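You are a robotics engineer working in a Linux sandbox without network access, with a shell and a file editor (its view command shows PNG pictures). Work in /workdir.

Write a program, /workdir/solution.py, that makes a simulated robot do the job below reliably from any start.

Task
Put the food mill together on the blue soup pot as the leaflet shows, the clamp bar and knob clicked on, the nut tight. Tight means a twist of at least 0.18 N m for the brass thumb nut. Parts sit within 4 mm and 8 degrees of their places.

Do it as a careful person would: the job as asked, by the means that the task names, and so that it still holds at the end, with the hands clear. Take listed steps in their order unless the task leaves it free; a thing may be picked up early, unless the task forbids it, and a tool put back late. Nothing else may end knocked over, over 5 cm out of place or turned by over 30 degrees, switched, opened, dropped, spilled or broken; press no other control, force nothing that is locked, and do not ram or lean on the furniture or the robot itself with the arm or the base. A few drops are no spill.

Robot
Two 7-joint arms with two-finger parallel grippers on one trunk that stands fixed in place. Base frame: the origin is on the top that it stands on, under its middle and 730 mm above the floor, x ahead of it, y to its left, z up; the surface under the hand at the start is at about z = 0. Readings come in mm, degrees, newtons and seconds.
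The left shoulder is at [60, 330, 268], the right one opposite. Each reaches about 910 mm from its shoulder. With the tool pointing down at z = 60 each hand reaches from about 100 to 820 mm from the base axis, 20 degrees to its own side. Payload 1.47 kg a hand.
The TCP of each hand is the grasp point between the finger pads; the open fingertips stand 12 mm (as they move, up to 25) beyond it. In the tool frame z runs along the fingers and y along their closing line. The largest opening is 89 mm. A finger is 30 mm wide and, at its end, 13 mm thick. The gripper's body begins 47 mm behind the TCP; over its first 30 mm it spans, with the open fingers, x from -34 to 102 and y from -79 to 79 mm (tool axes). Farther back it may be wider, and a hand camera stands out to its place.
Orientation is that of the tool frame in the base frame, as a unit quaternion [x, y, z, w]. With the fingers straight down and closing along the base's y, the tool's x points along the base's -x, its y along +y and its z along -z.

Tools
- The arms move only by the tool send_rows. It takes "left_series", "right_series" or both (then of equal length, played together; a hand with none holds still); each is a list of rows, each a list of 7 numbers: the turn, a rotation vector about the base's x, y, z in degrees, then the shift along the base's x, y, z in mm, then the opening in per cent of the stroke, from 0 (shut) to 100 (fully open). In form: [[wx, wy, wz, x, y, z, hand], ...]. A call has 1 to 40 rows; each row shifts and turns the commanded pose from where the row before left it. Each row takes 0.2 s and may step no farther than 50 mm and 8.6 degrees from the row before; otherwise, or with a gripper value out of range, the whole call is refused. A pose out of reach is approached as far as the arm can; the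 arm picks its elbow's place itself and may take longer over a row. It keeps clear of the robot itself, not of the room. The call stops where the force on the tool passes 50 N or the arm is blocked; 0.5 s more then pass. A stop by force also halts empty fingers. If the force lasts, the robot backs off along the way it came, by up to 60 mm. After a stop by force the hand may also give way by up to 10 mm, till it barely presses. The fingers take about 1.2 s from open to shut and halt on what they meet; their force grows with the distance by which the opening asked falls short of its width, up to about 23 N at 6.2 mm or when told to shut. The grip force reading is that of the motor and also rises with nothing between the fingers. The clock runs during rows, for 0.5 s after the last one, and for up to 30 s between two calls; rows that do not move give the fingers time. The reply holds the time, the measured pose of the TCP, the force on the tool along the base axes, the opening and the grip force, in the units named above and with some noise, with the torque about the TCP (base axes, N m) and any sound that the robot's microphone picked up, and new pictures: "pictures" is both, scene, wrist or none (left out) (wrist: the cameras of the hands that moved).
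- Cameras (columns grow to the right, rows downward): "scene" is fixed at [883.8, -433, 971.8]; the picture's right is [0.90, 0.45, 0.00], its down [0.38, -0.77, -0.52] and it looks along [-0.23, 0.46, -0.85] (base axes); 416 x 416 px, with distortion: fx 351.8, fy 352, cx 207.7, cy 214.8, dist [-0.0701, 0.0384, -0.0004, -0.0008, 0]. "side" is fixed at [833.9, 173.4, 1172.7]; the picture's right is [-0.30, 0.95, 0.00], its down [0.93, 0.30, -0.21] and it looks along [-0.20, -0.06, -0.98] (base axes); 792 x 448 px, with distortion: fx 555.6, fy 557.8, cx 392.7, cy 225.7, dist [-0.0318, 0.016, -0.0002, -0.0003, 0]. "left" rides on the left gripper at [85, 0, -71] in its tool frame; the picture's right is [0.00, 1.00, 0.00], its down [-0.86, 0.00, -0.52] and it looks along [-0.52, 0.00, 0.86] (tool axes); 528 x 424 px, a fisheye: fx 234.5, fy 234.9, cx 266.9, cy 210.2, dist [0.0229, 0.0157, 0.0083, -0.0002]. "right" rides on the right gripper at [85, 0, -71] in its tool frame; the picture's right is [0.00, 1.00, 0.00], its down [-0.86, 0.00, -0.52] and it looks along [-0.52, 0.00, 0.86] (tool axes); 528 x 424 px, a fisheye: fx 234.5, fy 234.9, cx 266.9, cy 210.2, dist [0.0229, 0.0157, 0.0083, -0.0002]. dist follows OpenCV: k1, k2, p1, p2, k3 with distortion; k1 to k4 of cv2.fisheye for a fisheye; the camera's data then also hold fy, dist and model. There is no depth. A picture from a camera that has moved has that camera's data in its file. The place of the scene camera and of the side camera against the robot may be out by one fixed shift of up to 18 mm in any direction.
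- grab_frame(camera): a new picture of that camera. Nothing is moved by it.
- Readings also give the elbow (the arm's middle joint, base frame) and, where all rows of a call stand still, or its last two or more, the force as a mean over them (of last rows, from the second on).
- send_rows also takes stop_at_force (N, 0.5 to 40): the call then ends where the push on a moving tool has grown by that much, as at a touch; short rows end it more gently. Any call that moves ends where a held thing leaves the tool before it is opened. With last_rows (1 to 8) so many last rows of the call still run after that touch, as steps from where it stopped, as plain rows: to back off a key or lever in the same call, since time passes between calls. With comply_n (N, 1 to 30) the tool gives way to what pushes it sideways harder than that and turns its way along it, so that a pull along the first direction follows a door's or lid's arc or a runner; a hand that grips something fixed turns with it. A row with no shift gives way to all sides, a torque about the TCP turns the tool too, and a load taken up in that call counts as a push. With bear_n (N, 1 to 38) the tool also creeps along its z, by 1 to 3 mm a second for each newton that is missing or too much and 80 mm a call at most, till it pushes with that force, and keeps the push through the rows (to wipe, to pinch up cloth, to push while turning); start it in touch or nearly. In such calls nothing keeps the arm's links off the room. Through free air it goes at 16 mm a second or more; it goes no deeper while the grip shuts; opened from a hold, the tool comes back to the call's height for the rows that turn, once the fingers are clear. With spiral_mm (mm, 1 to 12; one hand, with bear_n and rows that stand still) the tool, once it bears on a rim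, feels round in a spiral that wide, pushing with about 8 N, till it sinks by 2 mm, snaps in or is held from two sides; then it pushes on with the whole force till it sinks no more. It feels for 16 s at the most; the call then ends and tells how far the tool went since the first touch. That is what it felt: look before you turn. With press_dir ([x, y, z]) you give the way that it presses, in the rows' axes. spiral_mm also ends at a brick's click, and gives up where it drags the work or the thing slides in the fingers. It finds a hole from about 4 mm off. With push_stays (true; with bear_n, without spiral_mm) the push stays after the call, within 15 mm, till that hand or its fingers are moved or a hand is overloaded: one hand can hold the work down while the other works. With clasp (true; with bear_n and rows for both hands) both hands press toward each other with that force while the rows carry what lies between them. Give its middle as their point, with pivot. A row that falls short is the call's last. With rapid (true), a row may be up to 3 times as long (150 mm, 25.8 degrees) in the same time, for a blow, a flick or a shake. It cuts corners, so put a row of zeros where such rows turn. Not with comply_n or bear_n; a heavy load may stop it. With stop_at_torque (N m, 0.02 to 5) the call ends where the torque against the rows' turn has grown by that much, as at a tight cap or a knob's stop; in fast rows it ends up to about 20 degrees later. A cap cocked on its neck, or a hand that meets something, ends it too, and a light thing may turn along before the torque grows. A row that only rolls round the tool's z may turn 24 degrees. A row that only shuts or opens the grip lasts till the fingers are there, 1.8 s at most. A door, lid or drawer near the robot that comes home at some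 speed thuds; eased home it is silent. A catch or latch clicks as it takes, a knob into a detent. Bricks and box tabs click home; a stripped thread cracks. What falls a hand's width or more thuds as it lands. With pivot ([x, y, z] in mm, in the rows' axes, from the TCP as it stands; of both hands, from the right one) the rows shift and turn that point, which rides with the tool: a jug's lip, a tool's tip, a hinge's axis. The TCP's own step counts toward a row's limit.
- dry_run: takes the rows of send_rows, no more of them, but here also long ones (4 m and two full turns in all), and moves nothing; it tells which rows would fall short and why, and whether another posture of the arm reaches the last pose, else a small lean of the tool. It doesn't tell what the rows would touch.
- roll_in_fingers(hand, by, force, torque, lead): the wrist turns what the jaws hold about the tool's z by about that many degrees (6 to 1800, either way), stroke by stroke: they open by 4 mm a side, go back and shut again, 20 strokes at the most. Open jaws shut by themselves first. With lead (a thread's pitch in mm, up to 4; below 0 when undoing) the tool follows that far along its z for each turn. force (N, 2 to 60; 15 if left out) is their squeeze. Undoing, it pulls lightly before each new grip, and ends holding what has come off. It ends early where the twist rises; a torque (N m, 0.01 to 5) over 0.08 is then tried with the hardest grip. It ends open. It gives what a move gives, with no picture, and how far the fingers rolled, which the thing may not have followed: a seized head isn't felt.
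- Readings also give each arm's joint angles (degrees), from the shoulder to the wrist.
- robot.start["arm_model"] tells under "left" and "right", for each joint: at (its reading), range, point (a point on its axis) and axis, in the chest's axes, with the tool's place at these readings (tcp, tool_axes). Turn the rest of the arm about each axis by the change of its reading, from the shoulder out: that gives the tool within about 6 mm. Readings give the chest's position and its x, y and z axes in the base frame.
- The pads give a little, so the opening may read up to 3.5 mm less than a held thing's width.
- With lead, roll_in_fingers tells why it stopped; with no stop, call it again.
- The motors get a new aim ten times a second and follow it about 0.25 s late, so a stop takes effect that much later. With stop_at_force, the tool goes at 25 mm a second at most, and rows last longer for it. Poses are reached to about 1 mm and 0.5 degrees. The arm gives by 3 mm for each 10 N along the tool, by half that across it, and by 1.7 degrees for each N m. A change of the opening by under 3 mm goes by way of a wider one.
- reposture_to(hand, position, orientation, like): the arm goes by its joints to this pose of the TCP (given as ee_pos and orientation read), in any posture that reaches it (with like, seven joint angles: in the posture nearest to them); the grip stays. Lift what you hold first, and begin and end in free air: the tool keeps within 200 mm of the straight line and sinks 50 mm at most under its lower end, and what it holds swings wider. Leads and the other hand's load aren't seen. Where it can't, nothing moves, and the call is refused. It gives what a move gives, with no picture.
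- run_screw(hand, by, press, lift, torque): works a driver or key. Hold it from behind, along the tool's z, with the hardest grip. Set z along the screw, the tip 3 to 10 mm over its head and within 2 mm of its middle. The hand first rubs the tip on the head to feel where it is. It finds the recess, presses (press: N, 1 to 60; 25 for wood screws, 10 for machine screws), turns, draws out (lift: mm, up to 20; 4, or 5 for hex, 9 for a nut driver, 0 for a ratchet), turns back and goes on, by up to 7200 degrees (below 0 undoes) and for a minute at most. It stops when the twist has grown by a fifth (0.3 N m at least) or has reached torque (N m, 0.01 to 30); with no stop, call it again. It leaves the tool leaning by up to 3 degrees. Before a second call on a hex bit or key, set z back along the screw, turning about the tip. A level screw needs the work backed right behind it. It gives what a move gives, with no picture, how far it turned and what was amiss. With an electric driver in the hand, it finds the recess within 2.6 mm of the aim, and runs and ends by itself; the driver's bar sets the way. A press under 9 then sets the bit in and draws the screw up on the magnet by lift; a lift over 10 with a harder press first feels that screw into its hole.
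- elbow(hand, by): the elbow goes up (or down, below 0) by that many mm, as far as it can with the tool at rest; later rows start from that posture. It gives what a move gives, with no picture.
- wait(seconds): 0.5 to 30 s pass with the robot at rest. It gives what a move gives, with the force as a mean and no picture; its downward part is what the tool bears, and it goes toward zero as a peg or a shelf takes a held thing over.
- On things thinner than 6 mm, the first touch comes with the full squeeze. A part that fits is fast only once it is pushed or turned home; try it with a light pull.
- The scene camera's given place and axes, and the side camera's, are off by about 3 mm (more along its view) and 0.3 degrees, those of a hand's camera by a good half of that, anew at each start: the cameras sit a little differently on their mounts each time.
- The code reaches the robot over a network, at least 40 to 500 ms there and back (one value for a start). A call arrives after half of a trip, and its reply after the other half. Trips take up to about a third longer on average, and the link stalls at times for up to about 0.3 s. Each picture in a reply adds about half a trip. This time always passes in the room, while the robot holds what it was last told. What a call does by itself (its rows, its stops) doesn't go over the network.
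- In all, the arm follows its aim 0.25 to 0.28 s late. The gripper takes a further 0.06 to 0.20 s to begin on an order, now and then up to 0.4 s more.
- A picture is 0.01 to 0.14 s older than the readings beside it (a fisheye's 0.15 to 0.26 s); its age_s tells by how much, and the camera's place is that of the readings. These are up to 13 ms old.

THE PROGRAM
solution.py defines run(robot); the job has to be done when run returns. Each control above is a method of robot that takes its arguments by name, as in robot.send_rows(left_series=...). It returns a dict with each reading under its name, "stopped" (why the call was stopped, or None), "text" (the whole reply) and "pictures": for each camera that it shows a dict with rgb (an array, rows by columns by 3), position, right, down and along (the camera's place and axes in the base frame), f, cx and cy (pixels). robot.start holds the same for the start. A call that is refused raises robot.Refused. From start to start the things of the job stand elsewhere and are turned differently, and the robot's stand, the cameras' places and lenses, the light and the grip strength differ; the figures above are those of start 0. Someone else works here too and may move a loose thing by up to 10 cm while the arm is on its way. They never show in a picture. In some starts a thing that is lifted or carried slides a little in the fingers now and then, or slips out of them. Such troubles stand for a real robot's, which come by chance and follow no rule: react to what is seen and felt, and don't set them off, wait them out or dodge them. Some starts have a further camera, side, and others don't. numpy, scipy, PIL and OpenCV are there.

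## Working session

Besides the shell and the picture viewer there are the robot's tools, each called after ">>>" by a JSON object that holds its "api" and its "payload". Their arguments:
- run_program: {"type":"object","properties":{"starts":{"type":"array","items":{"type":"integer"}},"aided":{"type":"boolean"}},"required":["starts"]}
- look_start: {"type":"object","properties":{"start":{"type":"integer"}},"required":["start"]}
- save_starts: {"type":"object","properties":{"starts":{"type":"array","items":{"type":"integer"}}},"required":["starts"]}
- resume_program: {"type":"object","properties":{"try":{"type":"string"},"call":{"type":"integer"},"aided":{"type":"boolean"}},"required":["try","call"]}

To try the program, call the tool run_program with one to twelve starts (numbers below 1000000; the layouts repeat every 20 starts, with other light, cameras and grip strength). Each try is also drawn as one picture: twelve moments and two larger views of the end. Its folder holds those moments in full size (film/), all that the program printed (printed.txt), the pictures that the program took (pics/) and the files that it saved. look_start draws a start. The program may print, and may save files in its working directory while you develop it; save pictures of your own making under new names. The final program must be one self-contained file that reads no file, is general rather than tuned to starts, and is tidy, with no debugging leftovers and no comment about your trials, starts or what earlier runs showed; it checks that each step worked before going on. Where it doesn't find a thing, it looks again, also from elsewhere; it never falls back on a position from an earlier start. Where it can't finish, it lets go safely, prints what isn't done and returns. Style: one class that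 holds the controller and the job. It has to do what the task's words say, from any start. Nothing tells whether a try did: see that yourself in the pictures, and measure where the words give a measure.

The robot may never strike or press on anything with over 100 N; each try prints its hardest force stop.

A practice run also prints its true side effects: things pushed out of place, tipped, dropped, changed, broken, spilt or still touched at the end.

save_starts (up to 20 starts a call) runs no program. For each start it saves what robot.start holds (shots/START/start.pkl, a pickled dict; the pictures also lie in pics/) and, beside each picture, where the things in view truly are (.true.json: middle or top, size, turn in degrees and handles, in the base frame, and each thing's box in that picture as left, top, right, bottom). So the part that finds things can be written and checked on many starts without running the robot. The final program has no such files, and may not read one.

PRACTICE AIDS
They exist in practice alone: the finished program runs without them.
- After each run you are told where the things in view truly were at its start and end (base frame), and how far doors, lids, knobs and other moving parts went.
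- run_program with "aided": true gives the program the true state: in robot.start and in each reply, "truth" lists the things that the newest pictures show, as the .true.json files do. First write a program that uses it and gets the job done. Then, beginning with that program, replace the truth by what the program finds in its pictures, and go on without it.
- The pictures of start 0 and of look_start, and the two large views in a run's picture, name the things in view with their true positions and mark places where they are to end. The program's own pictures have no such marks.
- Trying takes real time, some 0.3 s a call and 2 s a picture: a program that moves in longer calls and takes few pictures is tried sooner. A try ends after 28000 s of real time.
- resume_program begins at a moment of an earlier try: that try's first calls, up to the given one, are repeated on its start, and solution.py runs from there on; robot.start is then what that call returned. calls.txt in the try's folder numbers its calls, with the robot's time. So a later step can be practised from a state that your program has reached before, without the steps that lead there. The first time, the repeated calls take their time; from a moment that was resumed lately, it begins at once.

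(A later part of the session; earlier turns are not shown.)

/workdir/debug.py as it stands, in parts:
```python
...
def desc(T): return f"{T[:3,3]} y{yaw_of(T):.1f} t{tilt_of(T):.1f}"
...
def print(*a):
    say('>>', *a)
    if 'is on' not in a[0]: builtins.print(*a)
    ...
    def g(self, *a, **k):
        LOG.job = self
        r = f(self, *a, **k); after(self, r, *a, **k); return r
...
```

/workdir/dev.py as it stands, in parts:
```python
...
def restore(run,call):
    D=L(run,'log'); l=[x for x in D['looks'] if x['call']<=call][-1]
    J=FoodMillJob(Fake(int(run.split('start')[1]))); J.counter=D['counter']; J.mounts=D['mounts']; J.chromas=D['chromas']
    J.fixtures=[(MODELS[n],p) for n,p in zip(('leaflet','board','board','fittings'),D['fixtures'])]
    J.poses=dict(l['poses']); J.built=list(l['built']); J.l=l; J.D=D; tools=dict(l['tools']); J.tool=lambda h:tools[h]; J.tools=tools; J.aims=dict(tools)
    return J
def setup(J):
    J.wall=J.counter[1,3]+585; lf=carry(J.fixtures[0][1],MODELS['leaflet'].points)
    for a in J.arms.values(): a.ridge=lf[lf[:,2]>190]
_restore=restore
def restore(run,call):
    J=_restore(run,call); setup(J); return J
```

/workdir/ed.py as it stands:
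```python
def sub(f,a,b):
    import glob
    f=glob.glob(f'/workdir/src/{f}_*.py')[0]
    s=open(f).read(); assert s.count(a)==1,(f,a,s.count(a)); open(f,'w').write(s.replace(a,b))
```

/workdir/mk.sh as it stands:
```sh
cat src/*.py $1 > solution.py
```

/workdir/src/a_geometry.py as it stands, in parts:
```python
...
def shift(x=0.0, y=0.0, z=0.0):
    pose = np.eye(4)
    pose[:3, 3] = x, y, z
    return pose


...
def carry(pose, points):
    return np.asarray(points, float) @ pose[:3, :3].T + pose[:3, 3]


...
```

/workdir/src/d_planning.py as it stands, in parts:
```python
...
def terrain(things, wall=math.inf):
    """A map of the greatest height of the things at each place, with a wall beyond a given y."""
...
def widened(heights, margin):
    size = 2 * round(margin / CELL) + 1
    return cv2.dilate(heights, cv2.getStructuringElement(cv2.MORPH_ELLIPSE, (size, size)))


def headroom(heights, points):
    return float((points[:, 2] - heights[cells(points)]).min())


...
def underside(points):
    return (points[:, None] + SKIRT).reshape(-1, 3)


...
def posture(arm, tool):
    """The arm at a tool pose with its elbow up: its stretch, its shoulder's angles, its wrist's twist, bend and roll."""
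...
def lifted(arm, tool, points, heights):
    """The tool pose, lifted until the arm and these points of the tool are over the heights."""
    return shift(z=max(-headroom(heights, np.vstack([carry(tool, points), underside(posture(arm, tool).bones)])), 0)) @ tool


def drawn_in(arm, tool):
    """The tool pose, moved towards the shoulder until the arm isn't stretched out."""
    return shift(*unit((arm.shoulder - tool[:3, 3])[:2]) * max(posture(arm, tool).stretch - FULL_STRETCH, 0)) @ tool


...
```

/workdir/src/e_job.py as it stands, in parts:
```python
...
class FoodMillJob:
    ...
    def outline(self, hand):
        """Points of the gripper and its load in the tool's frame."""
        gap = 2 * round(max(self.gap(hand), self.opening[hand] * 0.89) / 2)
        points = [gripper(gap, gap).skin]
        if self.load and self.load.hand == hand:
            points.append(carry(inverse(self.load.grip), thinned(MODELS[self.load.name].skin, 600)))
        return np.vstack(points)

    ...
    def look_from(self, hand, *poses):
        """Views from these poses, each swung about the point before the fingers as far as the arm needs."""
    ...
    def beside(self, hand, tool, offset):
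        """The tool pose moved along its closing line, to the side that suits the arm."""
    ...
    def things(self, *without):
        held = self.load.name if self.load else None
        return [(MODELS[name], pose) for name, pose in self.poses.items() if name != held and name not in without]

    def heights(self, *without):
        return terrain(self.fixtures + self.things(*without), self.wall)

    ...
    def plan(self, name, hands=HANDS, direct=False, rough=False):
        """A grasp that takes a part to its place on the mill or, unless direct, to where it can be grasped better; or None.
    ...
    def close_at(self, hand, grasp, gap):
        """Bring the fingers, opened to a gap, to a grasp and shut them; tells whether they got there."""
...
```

>>> {"api": "run_program", "payload": {"starts": [83,84,85,87,88]}}

```text
start 83: the program ran to its end; ended at 465 s after 230 calls; force stops 0; side effects: none; picture: runs/042_start83/film.png
truly, at the start (base frame, mm): enamel soup pot middle [482.0, -32.0, 45.0], turned -12.0 degrees; mill hopper middle [367.0, -386.0, 44.0], turned -156.0 degrees; sieve disc middle [432.0, 251.0, 22.0], turned -163.0 degrees; mill paddle middle [351.0, 466.0, 59.0], turned -133.0 degrees; coil spring middle [596.0, 23.0, 15.0], turned -171.0 degrees; crank arm middle [590.0, 176.0, 24.0], turned -82.0 degrees; clamp bar middle [644.0, 325.0, 20.0], turned -73.0 degrees; brass thumb nut middle [491.0, -202.0, 17.0], turned -33.0 degrees; crank knob middle [636.0, -377.0, 19.0], turned 21.0 degrees; beech board middle [448.0, -323.0, 5.0], turned 90.0 degrees; leaflet middle [222.0, 70.0, 133.0], turned 91.0 degrees; beech board middle [480.0, 290.0, 15.0], turned 90.0 degrees
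truly, at the end (base frame, mm): enamel soup pot middle [482.0, -32.0, 45.0], turned -12.0 degrees; mill hopper middle [444.0, -43.0, 105.0], turned -163.0 degrees; sieve disc middle [483.0, -31.0, 87.0], turned -162.0 degrees; mill paddle middle [351.0, 467.0, 59.0], turned -133.0 degrees; coil spring middle [596.0, 23.0, 15.0], turned -171.0 degrees; crank arm middle [590.0, 176.0, 24.0], turned -82.0 degrees; clamp bar middle [644.0, 325.0, 20.0], turned -73.0 degrees; brass thumb nut middle [491.0, -202.0, 17.0], turned -33.0 degrees; crank knob middle [636.0, -377.0, 19.0], turned 21.0 degrees; beech board middle [448.0, -323.0, 5.0], turned 90.0 degrees
Stopped: the left arm's way is blocked. Not done: putting the paddle on, putting the spring on, putting the bar on, putting the crank on, putting the nut on, putting the knob on, tightening the nut, setting the mill true.

start 84: the program ran to its end; ended at 1105 s after 439 calls; force stops 0; side effects: none; picture: runs/042_start84/film.png
truly, at the start (base frame, mm): enamel soup pot middle [515.0, -76.0, 45.0], turned -61.0 degrees; mill hopper middle [485.0, -373.0, 44.0], turned -95.0 degrees; sieve disc middle [433.0, 126.0, 22.0], turned 2.0 degrees; mill paddle middle [584.0, 222.0, 65.0], turned 2.0 degrees; coil spring middle [669.0, -162.0, 15.0], turned 29.0 degrees; crank arm middle [649.0, 79.0, 21.0], turned -96.0 degrees; clamp bar middle [694.0, 244.0, 20.0], turned -80.0 degrees; brass thumb nut middle [694.0, -108.0, 8.0], turned -127.0 degrees; crank knob middle [718.0, -289.0, 19.0], turned 114.0 degrees; leaflet middle [205.0, 33.0, 133.0], turned 104.0 degrees; beech board middle [531.0, -367.0, 5.0], turned 85.0 degrees; beech board middle [535.0, 257.0, 15.0],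 turned 89.0 degrees
truly, at the end (base frame, mm): enamel soup pot middle [515.0, -76.0, 45.0], turned -61.0 degrees; mill hopper middle [555.0, -66.0, 105.0], turned 14.0 degrees; sieve disc middle [516.0, -76.0, 87.0], turned 5.0 degrees; mill paddle middle [515.0, -77.0, 133.0], turned -79.0 degrees; coil spring middle [515.0, -76.0, 124.0], turned 33.0 degrees; crank arm middle [524.0, -106.0, 180.0], turned -73.0 degrees; clamp bar middle [516.0, -76.0, 147.0], turned -166.0 degrees; brass thumb nut middle [515.0, -77.0, 187.0], turned 107.0 degrees; crank knob middle [534.0, -136.0, 189.0], turned 128.0 degrees; beech board middle [531.0, -367.0, 5.0], turned 85.0 degrees; beech board middle [535.0, 257.0, 15.0], turned 89.0 degrees
The nut is tight.
The food mill is put together.

start 85: the program ran to its end; ended at 1030 s after 459 calls; force stops 0; side effects: none; picture: runs/042_start85/film.png
truly, at the start (base frame, mm): enamel soup pot middle [441.0, 10.0, 45.0], turned 6.0 degrees; mill hopper middle [471.0, -402.0, 44.0], turned 21.0 degrees; sieve disc middle [443.0, 222.0, 22.0], turned 92.0 degrees; mill paddle middle [515.0, 397.0, 65.0], turned -59.0 degrees; coil spring middle [618.0, -207.0, 24.0], turned -149.0 degrees; crank arm middle [458.0, 124.0, 15.0], turned 180.0 degrees; clamp bar middle [685.0, 376.0, 16.0], turned -92.0 degrees; brass thumb nut middle [643.0, -33.0, 8.0], turned -127.0 degrees; crank knob middle [636.0, 58.0, 19.0], turned 110.0 degrees; leaflet middle [211.0, 5.0, 133.0], turned 87.0 degrees; beech board middle [505.0, 300.0, 15.0], turned 92.0 degrees
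truly, at the end (base frame, mm): enamel soup pot middle [440.0, 10.0, 45.0], turned 6.0 degrees; mill hopper middle [405.0, 30.0, 105.0], turned 150.0 degrees; sieve disc middle [440.0, 9.0, 87.0], turned 95.0 degrees; mill paddle middle [440.0, 9.0, 133.0], turned 56.0 degrees; coil spring middle [440.0, 8.0, 124.0], turned -155.0 degrees; crank arm middle [454.0, 36.0, 180.0], turned 62.0 degrees; clamp bar middle [440.0, 10.0, 147.0], turned -30.0 degrees; brass thumb nut middle [440.0, 9.0, 187.0], turned 112.0 degrees; crank knob middle [469.0, 63.0, 189.0], turned 123.0 degrees; beech board middle [526.0, -325.0, 5.0], turned 81.0 degrees; beech board middle [505.0, 300.0, 15.0], turned 92.0 degrees
The nut is tight.
The food mill is put together.

start 87: the program ran to its end; ended at 943 s after 438 calls; force stops 0; side effects: none; picture: runs/042_start87/film.png
truly, at the start (base frame, mm): enamel soup pot middle [447.0, 128.0, 45.0], turned -82.0 degrees; mill hopper middle [473.0, -234.0, 44.0], turned 176.0 degrees; sieve disc middle [564.0, 421.0, 22.0], turned -85.0 degrees; mill paddle middle [415.0, 518.0, 65.0], turned -2.0 degrees; coil spring middle [499.0, -13.0, 15.0], turned 10.0 degrees; crank arm middle [706.0, 505.0, 21.0], turned 120.0 degrees; clamp bar middle [621.0, 106.0, 16.0], turned 119.0 degrees; brass thumb nut middle [660.0, -98.0, 17.0], turned -142.0 degrees; crank knob middle [365.0, -92.0, 19.0], turned -143.0 degrees; leaflet middle [205.0, 54.0, 133.0], turned 96.0 degrees; beech board middle [551.0, -200.0, 5.0], turned 88.0 degrees; beech board middle [549.0, 419.0, 15.0], turned 88.0 degrees
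truly, at the end (base frame, mm): enamel soup pot middle [447.0, 128.0, 45.0], turned -83.0 degrees; mill hopper middle [483.0, 148.0, 105.0], turned 28.0 degrees; sieve disc middle [447.0, 129.0, 87.0], turned -83.0 degrees; mill paddle middle [446.0, 128.0, 133.0], turned -64.0 degrees; coil spring middle [445.0, 128.0, 124.0], turned 17.0 degrees; crank arm middle [462.0, 103.0, 180.0], turned -58.0 degrees; clamp bar middle [447.0, 129.0, 147.0], turned -152.0 degrees; brass thumb nut middle [446.0, 128.0, 187.0], turned 118.0 degrees; crank knob middle [479.0, 76.0, 189.0], turned -142.0 degrees; beech board middle [551.0, -200.0, 5.0], turned 88.0 degrees; beech board middle [549.0, 419.0, 15.0], turned 88.0 degrees
The nut is tight.
The food mill is put together.

start 88: the program ran to its end; ended at 1019 s after 468 calls; force stops 0; side effects: none; picture: runs/042_start88/film.png
truly, at the start (base frame, mm): enamel soup pot middle [456.0, 93.0, 45.0], turned -172.0 degrees; mill hopper middle [473.0, -284.0, 44.0], turned -89.0 degrees; sieve disc middle [439.0, 267.0, 22.0], turned 8.0 degrees; mill paddle middle [536.0, 484.0, 65.0], turned 82.0 degrees; coil spring middle [695.0, -179.0, 15.0], turned -27.0 degrees; crank arm middle [688.0, 383.0, 15.0], turned 89.0 degrees; clamp bar middle [700.0, 167.0, 16.0], turned 101.0 degrees; brass thumb nut middle [599.0, -360.0, 17.0], turned -142.0 degrees; crank knob middle [629.0, 55.0, 19.0], turned -110.0 degrees; leaflet middle [245.0, 148.0, 133.0], turned 89.0 degrees; beech board middle [517.0, -273.0, 5.0], turned 91.0 degrees; beech board middle [520.0, 340.0, 15.0], turned 90.0 degrees
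truly, at the end (base frame, mm): enamel soup pot middle [456.0, 94.0, 45.0], turned -173.0 degrees; mill hopper middle [496.0, 103.0, 105.0], turned 15.0 degrees; sieve disc middle [457.0, 93.0, 87.0], turned 1.0 degrees; mill paddle middle [456.0, 93.0, 133.0], turned -78.0 degrees; coil spring middle [456.0, 92.0, 124.0], turned -20.0 degrees; crank arm middle [464.0, 63.0, 180.0], turned -75.0 degrees; clamp bar middle [456.0, 92.0, 147.0], turned -165.0 degrees; brass thumb nut middle [456.0, 93.0, 187.0], turned 119.0 degrees; crank knob middle [473.0, 33.0, 189.0], turned -103.0 degrees; beech board middle [517.0, -273.0, 5.0], turned 91.0 degrees; beech board middle [520.0, 340.0, 15.0], turned 90.0 degrees
The nut is tight.
The food mill is put together.
```

```bash
cd /workdir; cat runs/042_start83/trace.txt | cut -c1-330 | tail -n +18
```

```text
139s #60   grip True moved(tool) [0.2 0.1 0.2] [-0.5  0.1  0. ] [0.71, 0.71, 0.71, 0.69] gap 11.5 
139s #60 pick_up True gap 11.5
149s #65   grip True moved(tool) [-0.4  0.   0.4] [ 0.2 -0.  -0. ] [0.64, 0.64, 0.64, 0.64] gap 11.5 
149s #65   track True [0.54] [0. 0. 0.] 
149s #65   measure hopper True [0.54] [482.5 -30.   70.5] y-162.8 t0.2 
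157s #69     guarded False left [ 0.3 -0.   4. ] F [0.1, 0.7, 0.1] part [482.8 -30.1  72.8] y104.9 t0.0
157s #69 lower True [482.8 -30.1  72.8] y104.9 t0.0 aim [482.5 -30.   72.8] y105.0 t0.2
166s #75   track True [0.45] [0. 0. 0.] 
166s #75 SITS disc True [0.53, 0.53] [483.2 -30.6  74.2] y105.0 t1.9 off [ 0.7 -0.3  1.4] 
166s #75 >> The disc is on.
177s #81     steer left 3 [ 13. -32. -23. 152.  -2.  66. -58.] -> [ -9. -29.  -3. 151.   8.  66. -68.]
190s #89     steer left 3 [-19. -45.  -9. 120.   3. 117. -68.] -> [  8. -51. -20. 120.  -4. 117. -50.]
192s #90    ! left hand out of reach, approached as far as the arm can: row 10 (row 10: the arm is stretched; short by 17.0 mm and 0.0 degrees)
193s #91 search paddle 0.60  [349.9 446.4   5.2] y-131.3 t20.7 
193s #91 APPROACH paddle left final=True cost 8.6 w12.4 gap 28.4 grip [ 0.4  1.3 78.9] pitch 10 goalyaw 107 j [ 18  -5 -50  29  16 166 -61]
204s #95     steer left 3 [ 11. -55. -20. 121.  -4. 119. -53.] -> [ 35. -64. -26. 121. -10. 122. -33.]
206s #96    ! left hand out of reach, approached as far as the arm can: row 8 (row 8: the arm is stretched; short by 29.0 mm and 0.0 degrees)
227s #100    ! the left forearm leant on something, up to 49 N
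227s #100    !! hardest press of base, trunk or arm so far: 49 N [ 38. -52. -52. 136. -27.  89. -53.] [ 21. -25. -26. 120. -11.  83. -91.]
227s #100    !! stops so far: 1 [ 38. -52. -52. 136. -27.  89. -53.] [ 21. -25. -26. 120. -11.  83. -91.]
227s #100    ! stopped in row 7 (left hand): the arm was blocked (forearm on something outside); the commanded pose is now the measured one
227s #100     guarded False left [-35.1 -18.6 132.1] F [0.1, 0.0, 0.2] None
230s #102 pick_up False gap 29.1
239s #108     steer left 6 [ 39. -50. -50. 127. -24.  96. -55.] -> [ -8. -28. -21. 128.  -2.  88. -82.]
242s #110     steer left 1 [-16. -33. -10. 113.   0. 107. -42.] -> [ -8. -34. -15. 113.  -2. 107. -38.]
246s #113     steer left 2 [-21. -42.  -5. 119.   0. 108.  -2.] -> [ -4. -44. -13. 119.  -5. 109.   8.]
254s #119     steer left 5 [-20. -52.  -3. 124.  -0. 111.  40.] -> [ 26. -60. -18. 123. -14. 116.  72.]
257s #120    ! left hand out of reach, approached as far as the arm can: row 10 (row 10: the arm is stretched; short by 19.0 mm and 0.0 degrees)
259s #122     steer left 1 [ 14.  -9. -20.  28.  -7. 161.  82.] -> [ 14.  -9. -20.  28.  -7. 161.  82.]
268s #128     steer left 5 [ 11. -66.  -8. 127.  -8. 120.  97.] -> [ 48. -72. -14. 125. -14. 126. 129.]
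271s #129    ! left hand out of reach, approached as far as the arm can: row 9 (row 9: the arm is stretched; short by 19.0 mm and 0.0 degrees)
272s #130 search paddle 0.56  [350.1 445.2   6. ] y-131.3 t21.2 
272s #130 APPROACH paddle left final=True cost 8.5 w12.4 gap 28.4 grip [ 1.9  1.9 78.5] pitch 20 goalyaw 107 j [ 52 -19 -16  33 -15 165 115]
280s #132     steer left 1 [ 46. -74. -11. 125. -12. 128. 129.] -> [ 48. -74. -11. 125. -12. 128. 132.]
282s #133    ! left hand out of reach, approached as far as the arm can: row 9 (row 9: the arm is stretched; short by 18.0 mm and 0.0 degrees)
284s #134     steer left 1 [ 52. -13. -23.  22. -16. 169. 107.] -> [ 48. -14. -21.  24. -15. 168. 106.]
298s #137    ! the left forearm leant on something, up to 52 N
298s #137    !! stops so far: 2 [ 50. -64. -23. 119. -24. 122. 120.] [ 21. -25. -26. 120. -11.  83. -91.]
298s #137    ! stopped in row 14 (left hand): the arm was blocked (forearm on something outside); the commanded pose is now the measured one
298s #137     guarded False left [-121.7  -63.3  304.7] F [-0.2, -1.1, -0.3] None
300s #139 pick_up False gap 28.8
310s #146     steer left 7 [ 51. -57. -22. 107. -22. 126. 119.] -> [-14. -44.  -4. 110.  -3. 115.  75.]
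312s #148     steer left 1 [-19. -41.  -2. 118.  -1. 108.  85.] -> [-13. -41.  -6. 118.  -3. 108.  88.]
332s #162     steer left 7 [-20. -50.  -2. 122.  -0. 125. 115.] -> [ 35. -60. -22. 121.  -7. 128. 158.]
335s #163    ! left hand out of reach, approached as far as the arm can: row 9 (row 9: the arm is stretched; short by 20.0 mm and 0.0 degrees)
336s #164 search paddle 0.59  [350.  446.5   5.9] y-131.1 t20.5 
336s #164 APPROACH paddle left final=True cost 8.1 w12.4 gap 28.4 grip [ 0.   1.4 78.9] pitch 10 goalyaw 107 j [ 34 -14 -33  36   7 171 146]
347s #169     steer left 4 [ 21. -66. -16. 124.  -2. 128. 152.] -> [-14. -60.  -7. 124.   2. 129. 120.]
350s #170    ! left hand out of reach, approached as far as the arm can: row 9 (row 9: the arm would meet the robot's body; short by 13.0 mm and 0.0 degrees)
353s #173     steer left 3 [-12. -16. -18.  40.  17. 169. 125.] -> [ 13. -20. -24.  43.  16. 165. 144.]
380s #177     guarded False left [-12.5  -9.9  21.8] F [-0.3, 0.1, 2.4] None
383s #179 pick_up False gap 27.8
390s #183     steer left 4 [ 20. -21. -49. 136.  -7.  71. 115.] -> [-14. -14. -18. 136.   4.  71. 105.]
400s #189     steer left 2 [  0. -24. -27. 147.   5.  54.  23.] -> [-15. -21. -12. 146.  12.  55.  17.]
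413s #197     steer left 4 [-20. -64. -10. 128.   6. 114.  28.] -> [ 12. -71. -17. 128.  -4. 114.  53.]
416s #198    ! left hand out of reach, approached as far as the arm can: row 11 (row 11: the arm is stretched; short by 27.0 mm and 0.0 degrees)
417s #199 search paddle 0.58  [350.3 445.7   5.4] y-131.2 t20.7 
417s #199 APPROACH paddle left final=True cost 9.2 w12.4 gap 28.4 grip [ 6.3  0.  78. ] pitch 10 goalyaw 107 j [ 27 -18 -30  28  12 161  60]
428s #205     steer left 6 [ 27. -18. -30.  28.  12. 161.  60.] -> [ 67. -25. -14.  28. -12. 161.  92.]
429s #206    ! the left forearm leant on something, up to 36 N
429s #206    !! stops so far: 3 [ 69. -58.  -7.  85. -11. 139. 105.] [ 21. -25. -26. 120. -10.  83. -91.]
429s #206    ! stopped in row 4 (left hand): the arm was blocked (forearm on something outside); the commanded pose is now the measured one
435s #209     steer left 2 [ 70. -27. -12.  31. -13. 160.  96.] -> [ 72. -26. -11.  30. -15. 161.  97.]
436s #210    ! the left forearm leant on something, up to 42 N
436s #210    !! stops so far: 4 [ 74. -58.  -6.  83. -11. 140. 110.] [ 21. -25. -26. 120. -10.  83. -91.]
436s #210    ! stopped in row 4 (left hand): the arm was blocked (forearm on something outside); the commanded pose is now the measured one
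439s #211    ! the left forearm leant on something, up to 5 N
442s #213     steer left 2 [ 74. -29.  -9.  34. -15. 159. 101.] -> [ 59. -27. -15.  34.  -7. 158.  88.]
444s #214    ! the left forearm leant on something, up to 30 N
444s #214    !! stops so far: 5 [ 50. -70. -10. 106.  -7. 130.  91.] [ 21. -25. -26. 120. -10.  83. -91.]
444s #214    ! stopped in row 6 (left hand): the arm was blocked; the commanded pose is now the measured one
450s #216    ! the left forearm leant on something, up to 25 N
450s #216    !! stops so far: 6 [ 51. -69. -10. 106.  -7. 129.  91.] [ 21. -25. -26. 120. -10.  83. -91.]
450s #216    ! stopped in row 6 (left hand): the arm was blocked; the commanded pose is now the measured one
453s #217    ! the left forearm leant on something, up to 13 N
453s #217 >> Stopped: the left arm's way is blocked. Not done: putting the paddle on, putting the spring on, putting the bar on, putting the crank on, putting the nut on, putting the knob on, tightening the nut, setting the mill true.
457s #220     steer left 3 [ 56. -25. -17.  32.  -6. 159.  84.] -> [ 72. -27. -10.  31. -15. 160.  98.]
459s #221    ! the left forearm leant on something, up to 40 N
459s #221    !! stops so far: 7 [ 77. -58.  -6.  84. -12. 140. 113.] [ 21. -25. -26. 120. -10.  83. -91.]
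459s #221    ! stopped in row 4 (left hand): the arm was blocked (forearm on something outside); the commanded pose is now the measured one
461s #222    ! the left forearm leant on something, up to 9 N
464s #223    ! the left forearm leant on something, up to 46 N
464s #223    !! stops so far: 8 [ 78. -58.  -5.  84. -13. 141. 114.] [ 21. -25. -25. 120. -10.  83. -91.]
464s #223    ! stopped in row 4 (left hand): the arm was blocked (forearm on something outside); the commanded pose is now the measured one
465s #224    ! the left forearm leant on something, up to 38 N
465s #224    !! stops so far: 9 [ 75. -58.  -6.  84. -12. 140. 111.] [ 21. -25. -25. 120. -10.  83. -91.]
465s #224    ! stopped in row 1 (left hand): the arm was blocked; the commanded pose is now the measured one
465s #224 END ['pot', 'hopper', 'disc'] cpu 116 elbow-wall 69 j1 -20.9 steps 83
```

View /workdir/runs/042_start83/film.png

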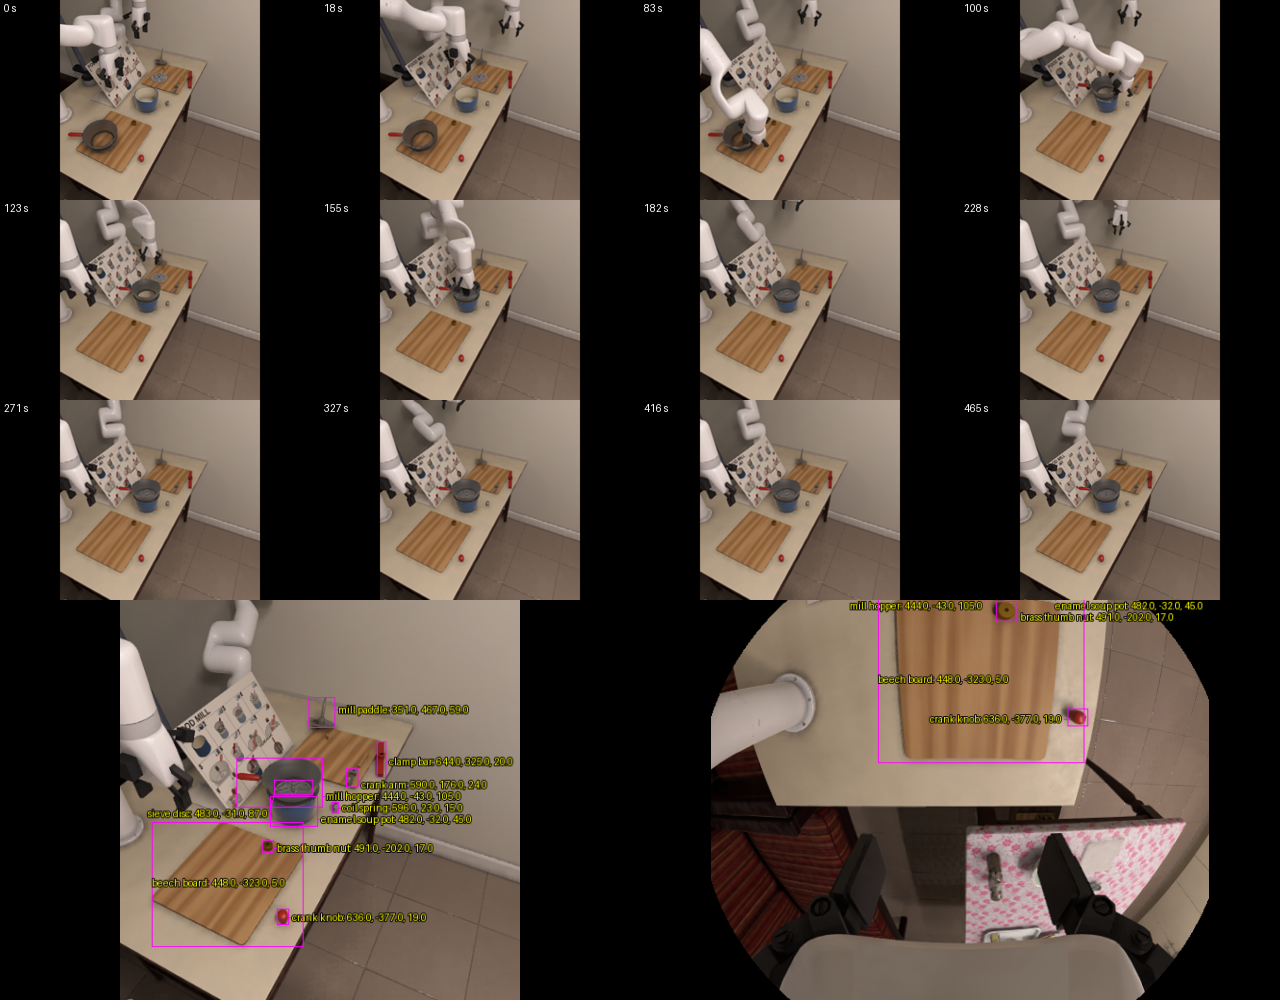

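```bash
cd /workdir; grep -n "lifted\|\.wall" src/*.py debug.py dev.py | cut -c1-170; cat > e34.py <<'E'
from ed import sub
sub('d','''def lifted(arm, tool, points, heights):
    """The tool pose, lifted until the arm and these points of the tool are over the heights."""
    return shift(z=max(-headroom(heights, np.vstack([carry(tool, points), underside(posture(arm, tool).bones)])), 0)) @ tool
''','''def cleared(arm, tool, points, heights):
    """The tool pose, moved until the arm and these points of the tool are off the wall, and lifted till over the heights."""
    body = np.vstack([carry(tool, points), underside(posture(arm, tool).bones)])
    aside = shift(y=min(arm.wall - body[:, 1].max(), 0))
    return shift(z=max(-headroom(heights, carry(aside, body)), 0)) @ aside @ tool
''')
sub('d','''    needed = np.array([lifted(arm, pose, points, heights)[2, 3] for pose in poses])
    index = np.arange(count + 1)
    for i, pose in enumerate(poses):
        pose[2, 3] = min(max(pose[2, 3], (needed - 0.8 * step * np.maximum(abs(index - i) - 1, 0)).max()), 420)
''','''    poses = [cleared(arm, pose, points, heights) for pose in poses]
    needed, index = np.array([pose[2, 3] for pose in poses]), np.arange(count + 1)
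    for i, pose in enumerate(poses):
        pose[2, 3] = min((needed - 0.8 * step * np.maximum(abs(index - i) - 1, 0)).max(), 420)
''')
sub('d','''    """An arm as it stood at the start. Its ridge is to hold the leaflet's top, which stands close to the shoulders."""''',
'''    """An arm as it stood at the start, with room for what it has to keep off: the wall's y and the leaflet's top ridge."""''')
sub('d','tool=tool, ridge=np.zeros((1, 3)))','tool=tool, wall=math.inf, ridge=np.zeros((1, 3)))')
sub('e','''        heights, onward = widened(self.heights(), 16) + 14, [goal @ shift(z=50), *onward]
''','''        heights, onward = widened(terrain(self.fixtures + self.things()), 16) + 14, [goal @ shift(z=50), *onward]
''')
sub('e','drawn_in(arm, lifted(arm, goal, points, heights))','drawn_in(arm, cleared(arm, goal, points, heights))')
sub('e','''            arm.ridge = leaflet[leaflet[:, 2] > 190]''','''            arm.wall, arm.ridge = self.wall, leaflet[leaflet[:, 2] > 190]''')
E
python e34.py; sed -i 's/for a in J.arms.values(): a.ridge=lf\[lf\[:,2\]>190\]/for a in J.arms.values(): a.ridge=lf[lf[:,2]>190]; a.wall=J.wall/' dev.py; cat > t77.py <<'E'
from dev import *
J=restore('042_start83',91); print(J.wall, desc(J.poses['paddle']))
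J.poses['paddle']=[l for l in J.D['looks'] if l['call']>=125][0]['poses']['paddle']; print(desc(J.poses['paddle']))
J.tools['left']=[l for l in J.D['looks'] if l['call']<=75][-1]['tools']['left']; J.aims=dict(J.tools)
J.gap=lambda h:89; J.joints=lambda h:np.array([13,-32,-23,152,-2,66,-58.])
p=J.plan('paddle'); g=p.pose@p.grip; print(p.hand,p.cost,desc(g),g[:3,2])
def follow(paths,step=20,**k):
    for h,ps in paths.items():
        for q in ps:
            body=np.vstack([carry(q,J.outline(h)),underside(posture(J.arms[h],q).bones)])
            print('    ',q[:3,3],q[:3,2],'wall',round(J.wall-body[:,1].max()),'head',round(headroom(terrain(J.fixtures+J.things()),body)))
        if ps: J.tools[h]=J.aims[h]=ps[-1]
    return True
J.follow=follow; J.steer_elbow=lambda *a:None; J.look=lambda h:print('LOOK')
J.look_from('left', J.beside('left', g @ shift(z=-90), 70), g @ shift(z=-55))
print('close'); J.close_at('left',g,p.gap)
E
python t77.py
```

```text
src/d_planning.py:307:def lifted(arm, tool, points, heights):
src/d_planning.py:308:    """The tool pose, lifted until the arm and these points of the tool are over the heights."""
src/d_planning.py:318:    """Poses from start, where the wrist stands at roll, to goal, lifted to keep the points and the arm over the heights."""
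src/d_planning.py:325:    needed = np.array([lifted(arm, pose, points, heights)[2, 3] for pose in poses])
src/e_job.py:25:        self.counter, self.wall, self.fixtures = None, math.inf, []
src/e_job.py:111:            goal = drawn_in(arm, lifted(arm, goal, points, heights))
src/e_job.py:226:        return terrain(self.fixtures + self.things(*without), self.wall)
src/e_job.py:252:        self.counter, self.wall = counter, middle + 585
src/e_job.py:431:            heights = terrain(self.fixtures, self.wall)
debug.py:28:    if s.counter is not None: LOG.wall = min(LOG.wall, s.counter[1, 3] + 603 - reply['left_elbow'][1])
debug.py:77:    say('END', j.built, f'cpu {time.process_time():.0f} elbow-wall {LOG.wall:.0f} j1 {LOG.j1} steps {LOG.elbows}')
dev.py:121:    J.wall=J.counter[1,3]+585; lf=carry(J.fixtures[0][1],MODELS['leaflet'].points)
600.2459659034417 [350.7  446.54   5.03] yaw -133.2 tilt 20.1
[349.9  446.35   5.22] yaw -131.3 tilt 20.7
left 8.5679917074685 [350.72 473.16  79.45] yaw 8.4 tilt 166.5 [-0.1  -0.21 -0.97]
     [422.   -29.5  165.89] [ 0.  0. -1.] wall 312 head 66
     [414.45   0.84 169.1 ] [-0.   -0.01 -1.  ] wall 291 head 70
     [406.9   31.19 169.1 ] [-0.01 -0.03 -1.  ] wall 272 head 14
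     [399.35  61.53 169.1 ] [-0.01 -0.04 -1.  ] wall 255 head 17
     [391.8   91.88 169.01] [-0.02 -0.05 -1.  ] wall 239 head 89
     [384.25 122.22 164.14] [-0.03 -0.07 -1.  ] wall 227 head 86
     [376.71 152.56 165.8 ] [-0.03 -0.08 -1.  ] wall 216 head 141
     [369.16 182.91 167.46] [-0.04 -0.09 -0.99] wall 209 head 142
     [361.61 213.25 169.11] [-0.05 -0.11 -0.99] wall 207 head 143
     [354.06 243.59 170.77] [-0.05 -0.12 -0.99] wall 208 head 137
     [346.51 273.94 172.43] [-0.06 -0.13 -0.99] wall 195 head 126
     [338.96 304.28 174.08] [-0.07 -0.15 -0.99] wall 170 head 127
     [331.41 334.63 175.74] [-0.07 -0.16 -0.98] wall 145 head 146
     [323.86 364.97 177.4 ] [-0.08 -0.17 -0.98] wall 121 head 127
     [316.31 395.31 179.05] [-0.08 -0.19 -0.98] wall 97 head 132
     [308.76 425.66 180.71] [-0.09 -0.2  -0.98] wall 72 head 84
     [301.22 456.   180.71] [-0.1  -0.21 -0.97] wall 38 head 58
     [301.22 456.   180.71] [-0.1  -0.21 -0.97] wall 38 head 58
LOOK
     [301.22 456.   180.71] [-0.1  -0.21 -0.97] wall 38 head 58
     [319.49 465.63 180.71] [-0.1  -0.21 -0.97] wall 28 head 49
     [337.77 475.25 164.78] [-0.1  -0.21 -0.97] wall 19 head 93
     [356.05 484.88 148.85] [-0.1  -0.21 -0.97] wall 9 head 81
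     [356.05 484.88 132.92] [-0.1  -0.21 -0.97] wall 9 head 65
LOOK
close
     [354.79 482.11 120.28] [-0.1  -0.21 -0.97] wall 12 head 52
     [351.3  474.44  85.28] [-0.1  -0.21 -0.97] wall 20 head 14
     [350.72 473.16  79.45] [-0.1  -0.21 -0.97] wall 21 head 9
```

```bash
cd /workdir; sed -i 's/goal, lifted to keep the points and the arm over the heights/goal, that keep the points and the arm clear of the heights/' src/d_planning.py; sh mk.sh debug.py; cat > chk.sh <<'E'
r=$1; shift
for s in "$@"; do echo "== $s"; grep -E "!|False|None|slip|SHUT|SLID|set down|END|survey|INSPECT|Stopped" runs/${r}_start$s/trace.txt | grep -v "guarded\|heard: snap\|heard: click\|turn_nut" | cut -c1-190; done
E
sh chk.sh 042 84 85 87 88; grep -l "arm is stretched" runs/0[34]*/trace.txt | tr '\n' ' '
```

```text
== 84
23s #13 survey (0,)
939s #355    ! stopped in row 1 (right hand): the held thing left the tool; the commanded pose is now the measured one
1046s #410 INSPECT [-2.6 -0.8] [-1.9 -0.1] 2.7
1092s #434 INSPECT [-1.1 -0.1] [0.5 0.2] -0.6
1105s #439 END ['pot', 'hopper', 'disc', 'paddle', 'spring', 'bar', 'crank', 'nut', 'knob'] cpu 143 elbow-wall 177 j1 18.1 steps 23
== 85
21s #13 survey (0,)
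396s #197 pick_up False gap 24.0
977s #428 INSPECT [ 2.4 -1.5] [ 2.8 -1. ] 5.3
1017s #452 INSPECT [1.1 0.2] [1. 1.] -0.6
1030s #459 END ['pot', 'hopper', 'disc', 'paddle', 'spring', 'bar', 'crank', 'nut', 'knob'] cpu 172 elbow-wall 225 j1 -5.2 steps 14
== 87
20s #14 survey (0,)
769s #337    ! stopped in row 1 (right hand): the held thing left the tool; the commanded pose is now the measured one
892s #408 INSPECT [-4.  -0.4] [-4.6 -0.4] 4.9
932s #433 INSPECT [-0.4 -0.4] [ 0.9 -0.4] -1.2
943s #438 END ['pot', 'hopper', 'disc', 'paddle', 'spring', 'bar', 'crank', 'nut', 'knob'] cpu 158 elbow-wall 331 j1 -2.1 steps 27
== 88
22s #17 survey (0,)
369s #200 APPROACH crank None
392s #212 survey (0,)
968s #439 INSPECT [-2.8 -2.6] [-3.4 -2.5] 12.9
1008s #463 INSPECT [-0.4 -0.3] [ 0.  -0.6] 1.3
1019s #468 END ['pot', 'hopper', 'disc', 'paddle', 'spring', 'bar', 'crank', 'nut', 'knob'] cpu 173 elbow-wall 306 j1 -24.0 steps 16
runs/031_start23/trace.txt runs/038_start63/trace.txt runs/038_start66/trace.txt runs/039_start86/trace.txt runs/042_start83/trace.txt 
```

>>> {"api": "run_program", "payload": {"starts": [103,89,90,91,92]}}

```text
start 103: the program ran to its end; ended at 994 s after 454 calls; force stops 0; side effects: none; picture: runs/043_start103/film.png
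truly, at the start (base frame, mm): enamel soup pot middle [482.0, -32.0, 45.0], turned -12.0 degrees; mill hopper middle [367.0, -386.0, 44.0], turned -156.0 degrees; sieve disc middle [432.0, 251.0, 22.0], turned -163.0 degrees; mill paddle middle [351.0, 466.0, 59.0], turned -133.0 degrees; coil spring middle [596.0, 23.0, 15.0], turned -171.0 degrees; crank arm middle [590.0, 176.0, 24.0], turned -82.0 degrees; clamp bar middle [644.0, 325.0, 20.0], turned -73.0 degrees; brass thumb nut middle [491.0, -202.0, 17.0], turned -33.0 degrees; crank knob middle [636.0, -377.0, 19.0], turned 21.0 degrees; beech board middle [448.0, -323.0, 5.0], turned 90.0 degrees; leaflet middle [222.0, 70.0, 133.0], turned 91.0 degrees; beech board middle [480.0, 290.0, 15.0], turned 90.0 degrees
truly, at the end (base frame, mm): enamel soup pot middle [482.0, -32.0, 45.0], turned -12.0 degrees; mill hopper middle [442.0, -42.0, 105.0], turned -166.0 degrees; sieve disc middle [481.0, -33.0, 87.0], turned -158.0 degrees; mill paddle middle [482.0, -33.0, 133.0], turned 103.0 degrees; coil spring middle [482.0, -33.0, 124.0], turned -162.0 degrees; crank arm middle [472.0, -4.0, 180.0], turned 109.0 degrees; clamp bar middle [481.0, -32.0, 147.0], turned -166.0 degrees; brass thumb nut middle [482.0, -33.0, 187.0], turned -147.0 degrees; crank knob middle [462.0, 26.0, 189.0], turned 21.0 degrees; beech board middle [448.0, -323.0, 5.0], turned 90.0 degrees; beech board middle [480.0, 290.0, 15.0], turned 90.0 degrees
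The nut is tight.
The food mill is put together.

start 89: the program ran to its end; ended at 3653 s after 1117 calls; force stops 0; side effects: none; picture: runs/043_start89/film.png
truly, at the start (base frame, mm): enamel soup pot middle [592.0, 24.0, 45.0], turned 85.0 degrees; mill hopper middle [479.0, -233.0, 44.0], turned -85.0 degrees; sieve disc middle [521.0, 260.0, 22.0], turned 120.0 degrees; mill paddle middle [348.0, 402.0, 58.0], turned 16.0 degrees; coil spring middle [654.0, -326.0, 24.0], turned 133.0 degrees; crank arm middle [715.0, 309.0, 15.0], turned 76.0 degrees; clamp bar middle [525.0, 470.0, 25.0], turned 131.0 degrees; brass thumb nut middle [561.0, -408.0, 15.0], turned 164.0 degrees; crank knob middle [431.0, -22.0, 19.0], turned -90.0 degrees; leaflet middle [219.0, 64.0, 133.0], turned 83.0 degrees; beech board middle [522.0, -256.0, 5.0], turned 97.0 degrees
truly, at the end (base frame, mm): enamel soup pot middle [592.0, 23.0, 45.0], turned 85.0 degrees; mill hopper middle [631.0, 8.0, 105.0], turned -19.0 degrees; sieve disc middle [593.0, 21.0, 87.0], turned 129.0 degrees; mill paddle middle [593.0, 20.0, 133.0], turned -118.0 degrees; coil spring middle [593.0, 21.0, 124.0], turned 124.0 degrees; crank arm middle [579.0, -7.0, 178.0], turned -118.0 degrees; clamp bar middle [593.0, 21.0, 147.0], turned 161.0 degrees; brass thumb nut middle [593.0, 20.0, 188.0], turned -31.0 degrees; crank knob middle [431.0, -22.0, 19.0], turned -90.0 degrees; beech board middle [518.0, 395.0, 15.0], turned 88.0 degrees; beech board middle [522.0, -256.0, 5.0], turned 97.0 degrees
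The nut slipped out of the fingers.
Stopped: the nut won't come tight. Not done: putting the knob on, tightening the nut, setting the mill true.

start 90: the program ran to its end; ended at 1079 s after 463 calls; force stops 0; side effects: none; picture: runs/043_start90/film.png
truly, at the start (base frame, mm): enamel soup pot middle [627.0, -37.0, 45.0], turned 145.0 degrees; mill hopper middle [495.0, -409.0, 44.0], turned -93.0 degrees; sieve disc middle [445.0, 107.0, 22.0], turned -173.0 degrees; mill paddle middle [415.0, 370.0, 65.0], turned 62.0 degrees; coil spring middle [458.0, -171.0, 15.0], turned -25.0 degrees; crank arm middle [679.0, 203.0, 24.0], turned -138.0 degrees; clamp bar middle [575.0, 372.0, 20.0], turned -62.0 degrees; brass thumb nut middle [429.0, -105.0, 8.0], turned 73.0 degrees; crank knob middle [512.0, -187.0, 28.0], turned 140.0 degrees; leaflet middle [237.0, -150.0, 133.0], turned 85.0 degrees; beech board middle [537.0, 241.0, 15.0], turned 91.0 degrees; beech board middle [539.0, -326.0, 5.0], turned 99.0 degrees
truly, at the end (base frame, mm): enamel soup pot middle [627.0, -37.0, 45.0], turned 145.0 degrees; mill hopper middle [585.0, -36.0, 105.0], turned 179.0 degrees; sieve disc middle [626.0, -36.0, 87.0], turned -176.0 degrees; mill paddle middle [626.0, -37.0, 133.0], turned 86.0 degrees; coil spring middle [625.0, -37.0, 124.0], turned -34.0 degrees; crank arm middle [625.0, -6.0, 180.0], turned 92.0 degrees; clamp bar middle [626.0, -36.0, 147.0], turned -1.0 degrees; brass thumb nut middle [626.0, -37.0, 187.0], turned -56.0 degrees; crank knob middle [624.0, 25.0, 189.0], turned 127.0 degrees; beech board middle [539.0, -326.0, 5.0], turned 99.0 degrees; beech board middle [537.0, 241.0, 15.0], turned 91.0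 degrees; leaflet middle [237.0, -150.0, 133.0], turned 85.0 degrees
The nut is tight.
The food mill is put together.

start 91: the program ran to its end; ended at 1137 s after 506 calls; force stops 0; side effects: none; picture: runs/043_start91/film.png
truly, at the start (base frame, mm): enamel soup pot middle [566.0, 69.0, 45.0], turned 6.0 degrees; mill hopper middle [488.0, -266.0, 44.0], turned -88.0 degrees; sieve disc middle [413.0, 188.0, 22.0], turned 2.0 degrees; mill paddle middle [404.0, 455.0, 65.0], turned -75.0 degrees; coil spring middle [708.0, -239.0, 15.0], turned -145.0 degrees; crank arm middle [685.0, 386.0, 21.0], turned 112.0 degrees; clamp bar middle [567.0, 293.0, 25.0], turned -172.0 degrees; brass thumb nut middle [692.0, -348.0, 8.0], turned 44.0 degrees; crank knob middle [439.0, 61.0, 19.0], turned -50.0 degrees; leaflet middle [214.0, 67.0, 133.0], turned 94.0 degrees; beech board middle [530.0, 340.0, 15.0], turned 90.0 degrees; beech board middle [533.0, -254.0, 5.0], turned 92.0 degrees
truly, at the end (base frame, mm): enamel soup pot middle [567.0, 69.0, 45.0], turned 5.0 degrees; mill hopper middle [605.0, 56.0, 105.0], turned -16.0 degrees; sieve disc middle [566.0, 68.0, 87.0], turned 4.0 degrees; mill paddle middle [566.0, 67.0, 133.0], turned -110.0 degrees; coil spring middle [566.0, 67.0, 124.0], turned -148.0 degrees; crank arm middle [559.0, 37.0, 180.0], turned -104.0 degrees; clamp bar middle [566.0, 68.0, 147.0], turned 164.0 degrees; brass thumb nut middle [566.0, 67.0, 187.0], turned -72.0 degrees; crank knob middle [551.0, 7.0, 189.0], turned -68.0 degrees; beech board middle [533.0, -254.0, 5.0], turned 92.0 degrees; beech board middle [530.0, 340.0, 15.0], turned 90.0 degrees
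The nut is tight.
The food mill is put together.

start 92: the program ran to its end; ended at 1049 s after 436 calls; force stops 0; side effects: none; picture: runs/043_start92/film.png
truly, at the start (base frame, mm): enamel soup pot middle [466.0, 54.0, 45.0], turned 91.0 degrees; mill hopper middle [418.0, -332.0, 44.0], turned -170.0 degrees; sieve disc middle [435.0, 302.0, 22.0], turned -169.0 degrees; mill paddle middle [532.0, 483.0, 65.0], turned -156.0 degrees; coil spring middle [676.0, -61.0, 15.0], turned -73.0 degrees; crank arm middle [598.0, 159.0, 18.0], turned -15.0 degrees; clamp bar middle [694.0, 200.0, 16.0], turned 94.0 degrees; brass thumb nut middle [475.0, -124.0, 17.0], turned -61.0 degrees; crank knob middle [440.0, -187.0, 28.0], turned 29.0 degrees; beech board middle [524.0, -268.0, 5.0], turned 97.0 degrees; leaflet middle [208.0, 33.0, 133.0], turned 103.0 degrees; beech board middle [525.0, 334.0, 15.0], turned 89.0 degrees
truly, at the end (base frame, mm): enamel soup pot middle [466.0, 54.0, 45.0], turned 91.0 degrees; mill hopper middle [506.0, 42.0, 105.0], turned -17.0 degrees; sieve disc middle [467.0, 54.0, 87.0], turned -170.0 degrees; mill paddle middle [466.0, 54.0, 133.0], turned -109.0 degrees; coil spring middle [466.0, 55.0, 124.0], turned -77.0 degrees; crank arm middle [460.0, 24.0, 180.0], turned -102.0 degrees; clamp bar middle [467.0, 53.0, 147.0], turned 163.0 degrees; brass thumb nut middle [466.0, 54.0, 187.0], turned -179.0 degrees; crank knob middle [453.0, -6.0, 189.0], turned 35.0 degrees; beech board middle [524.0, -268.0, 5.0], turned 97.0 degrees; beech board middle [525.0, 334.0, 15.0], turned 89.0 degrees
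The nut is tight.
The food mill is put together.
```

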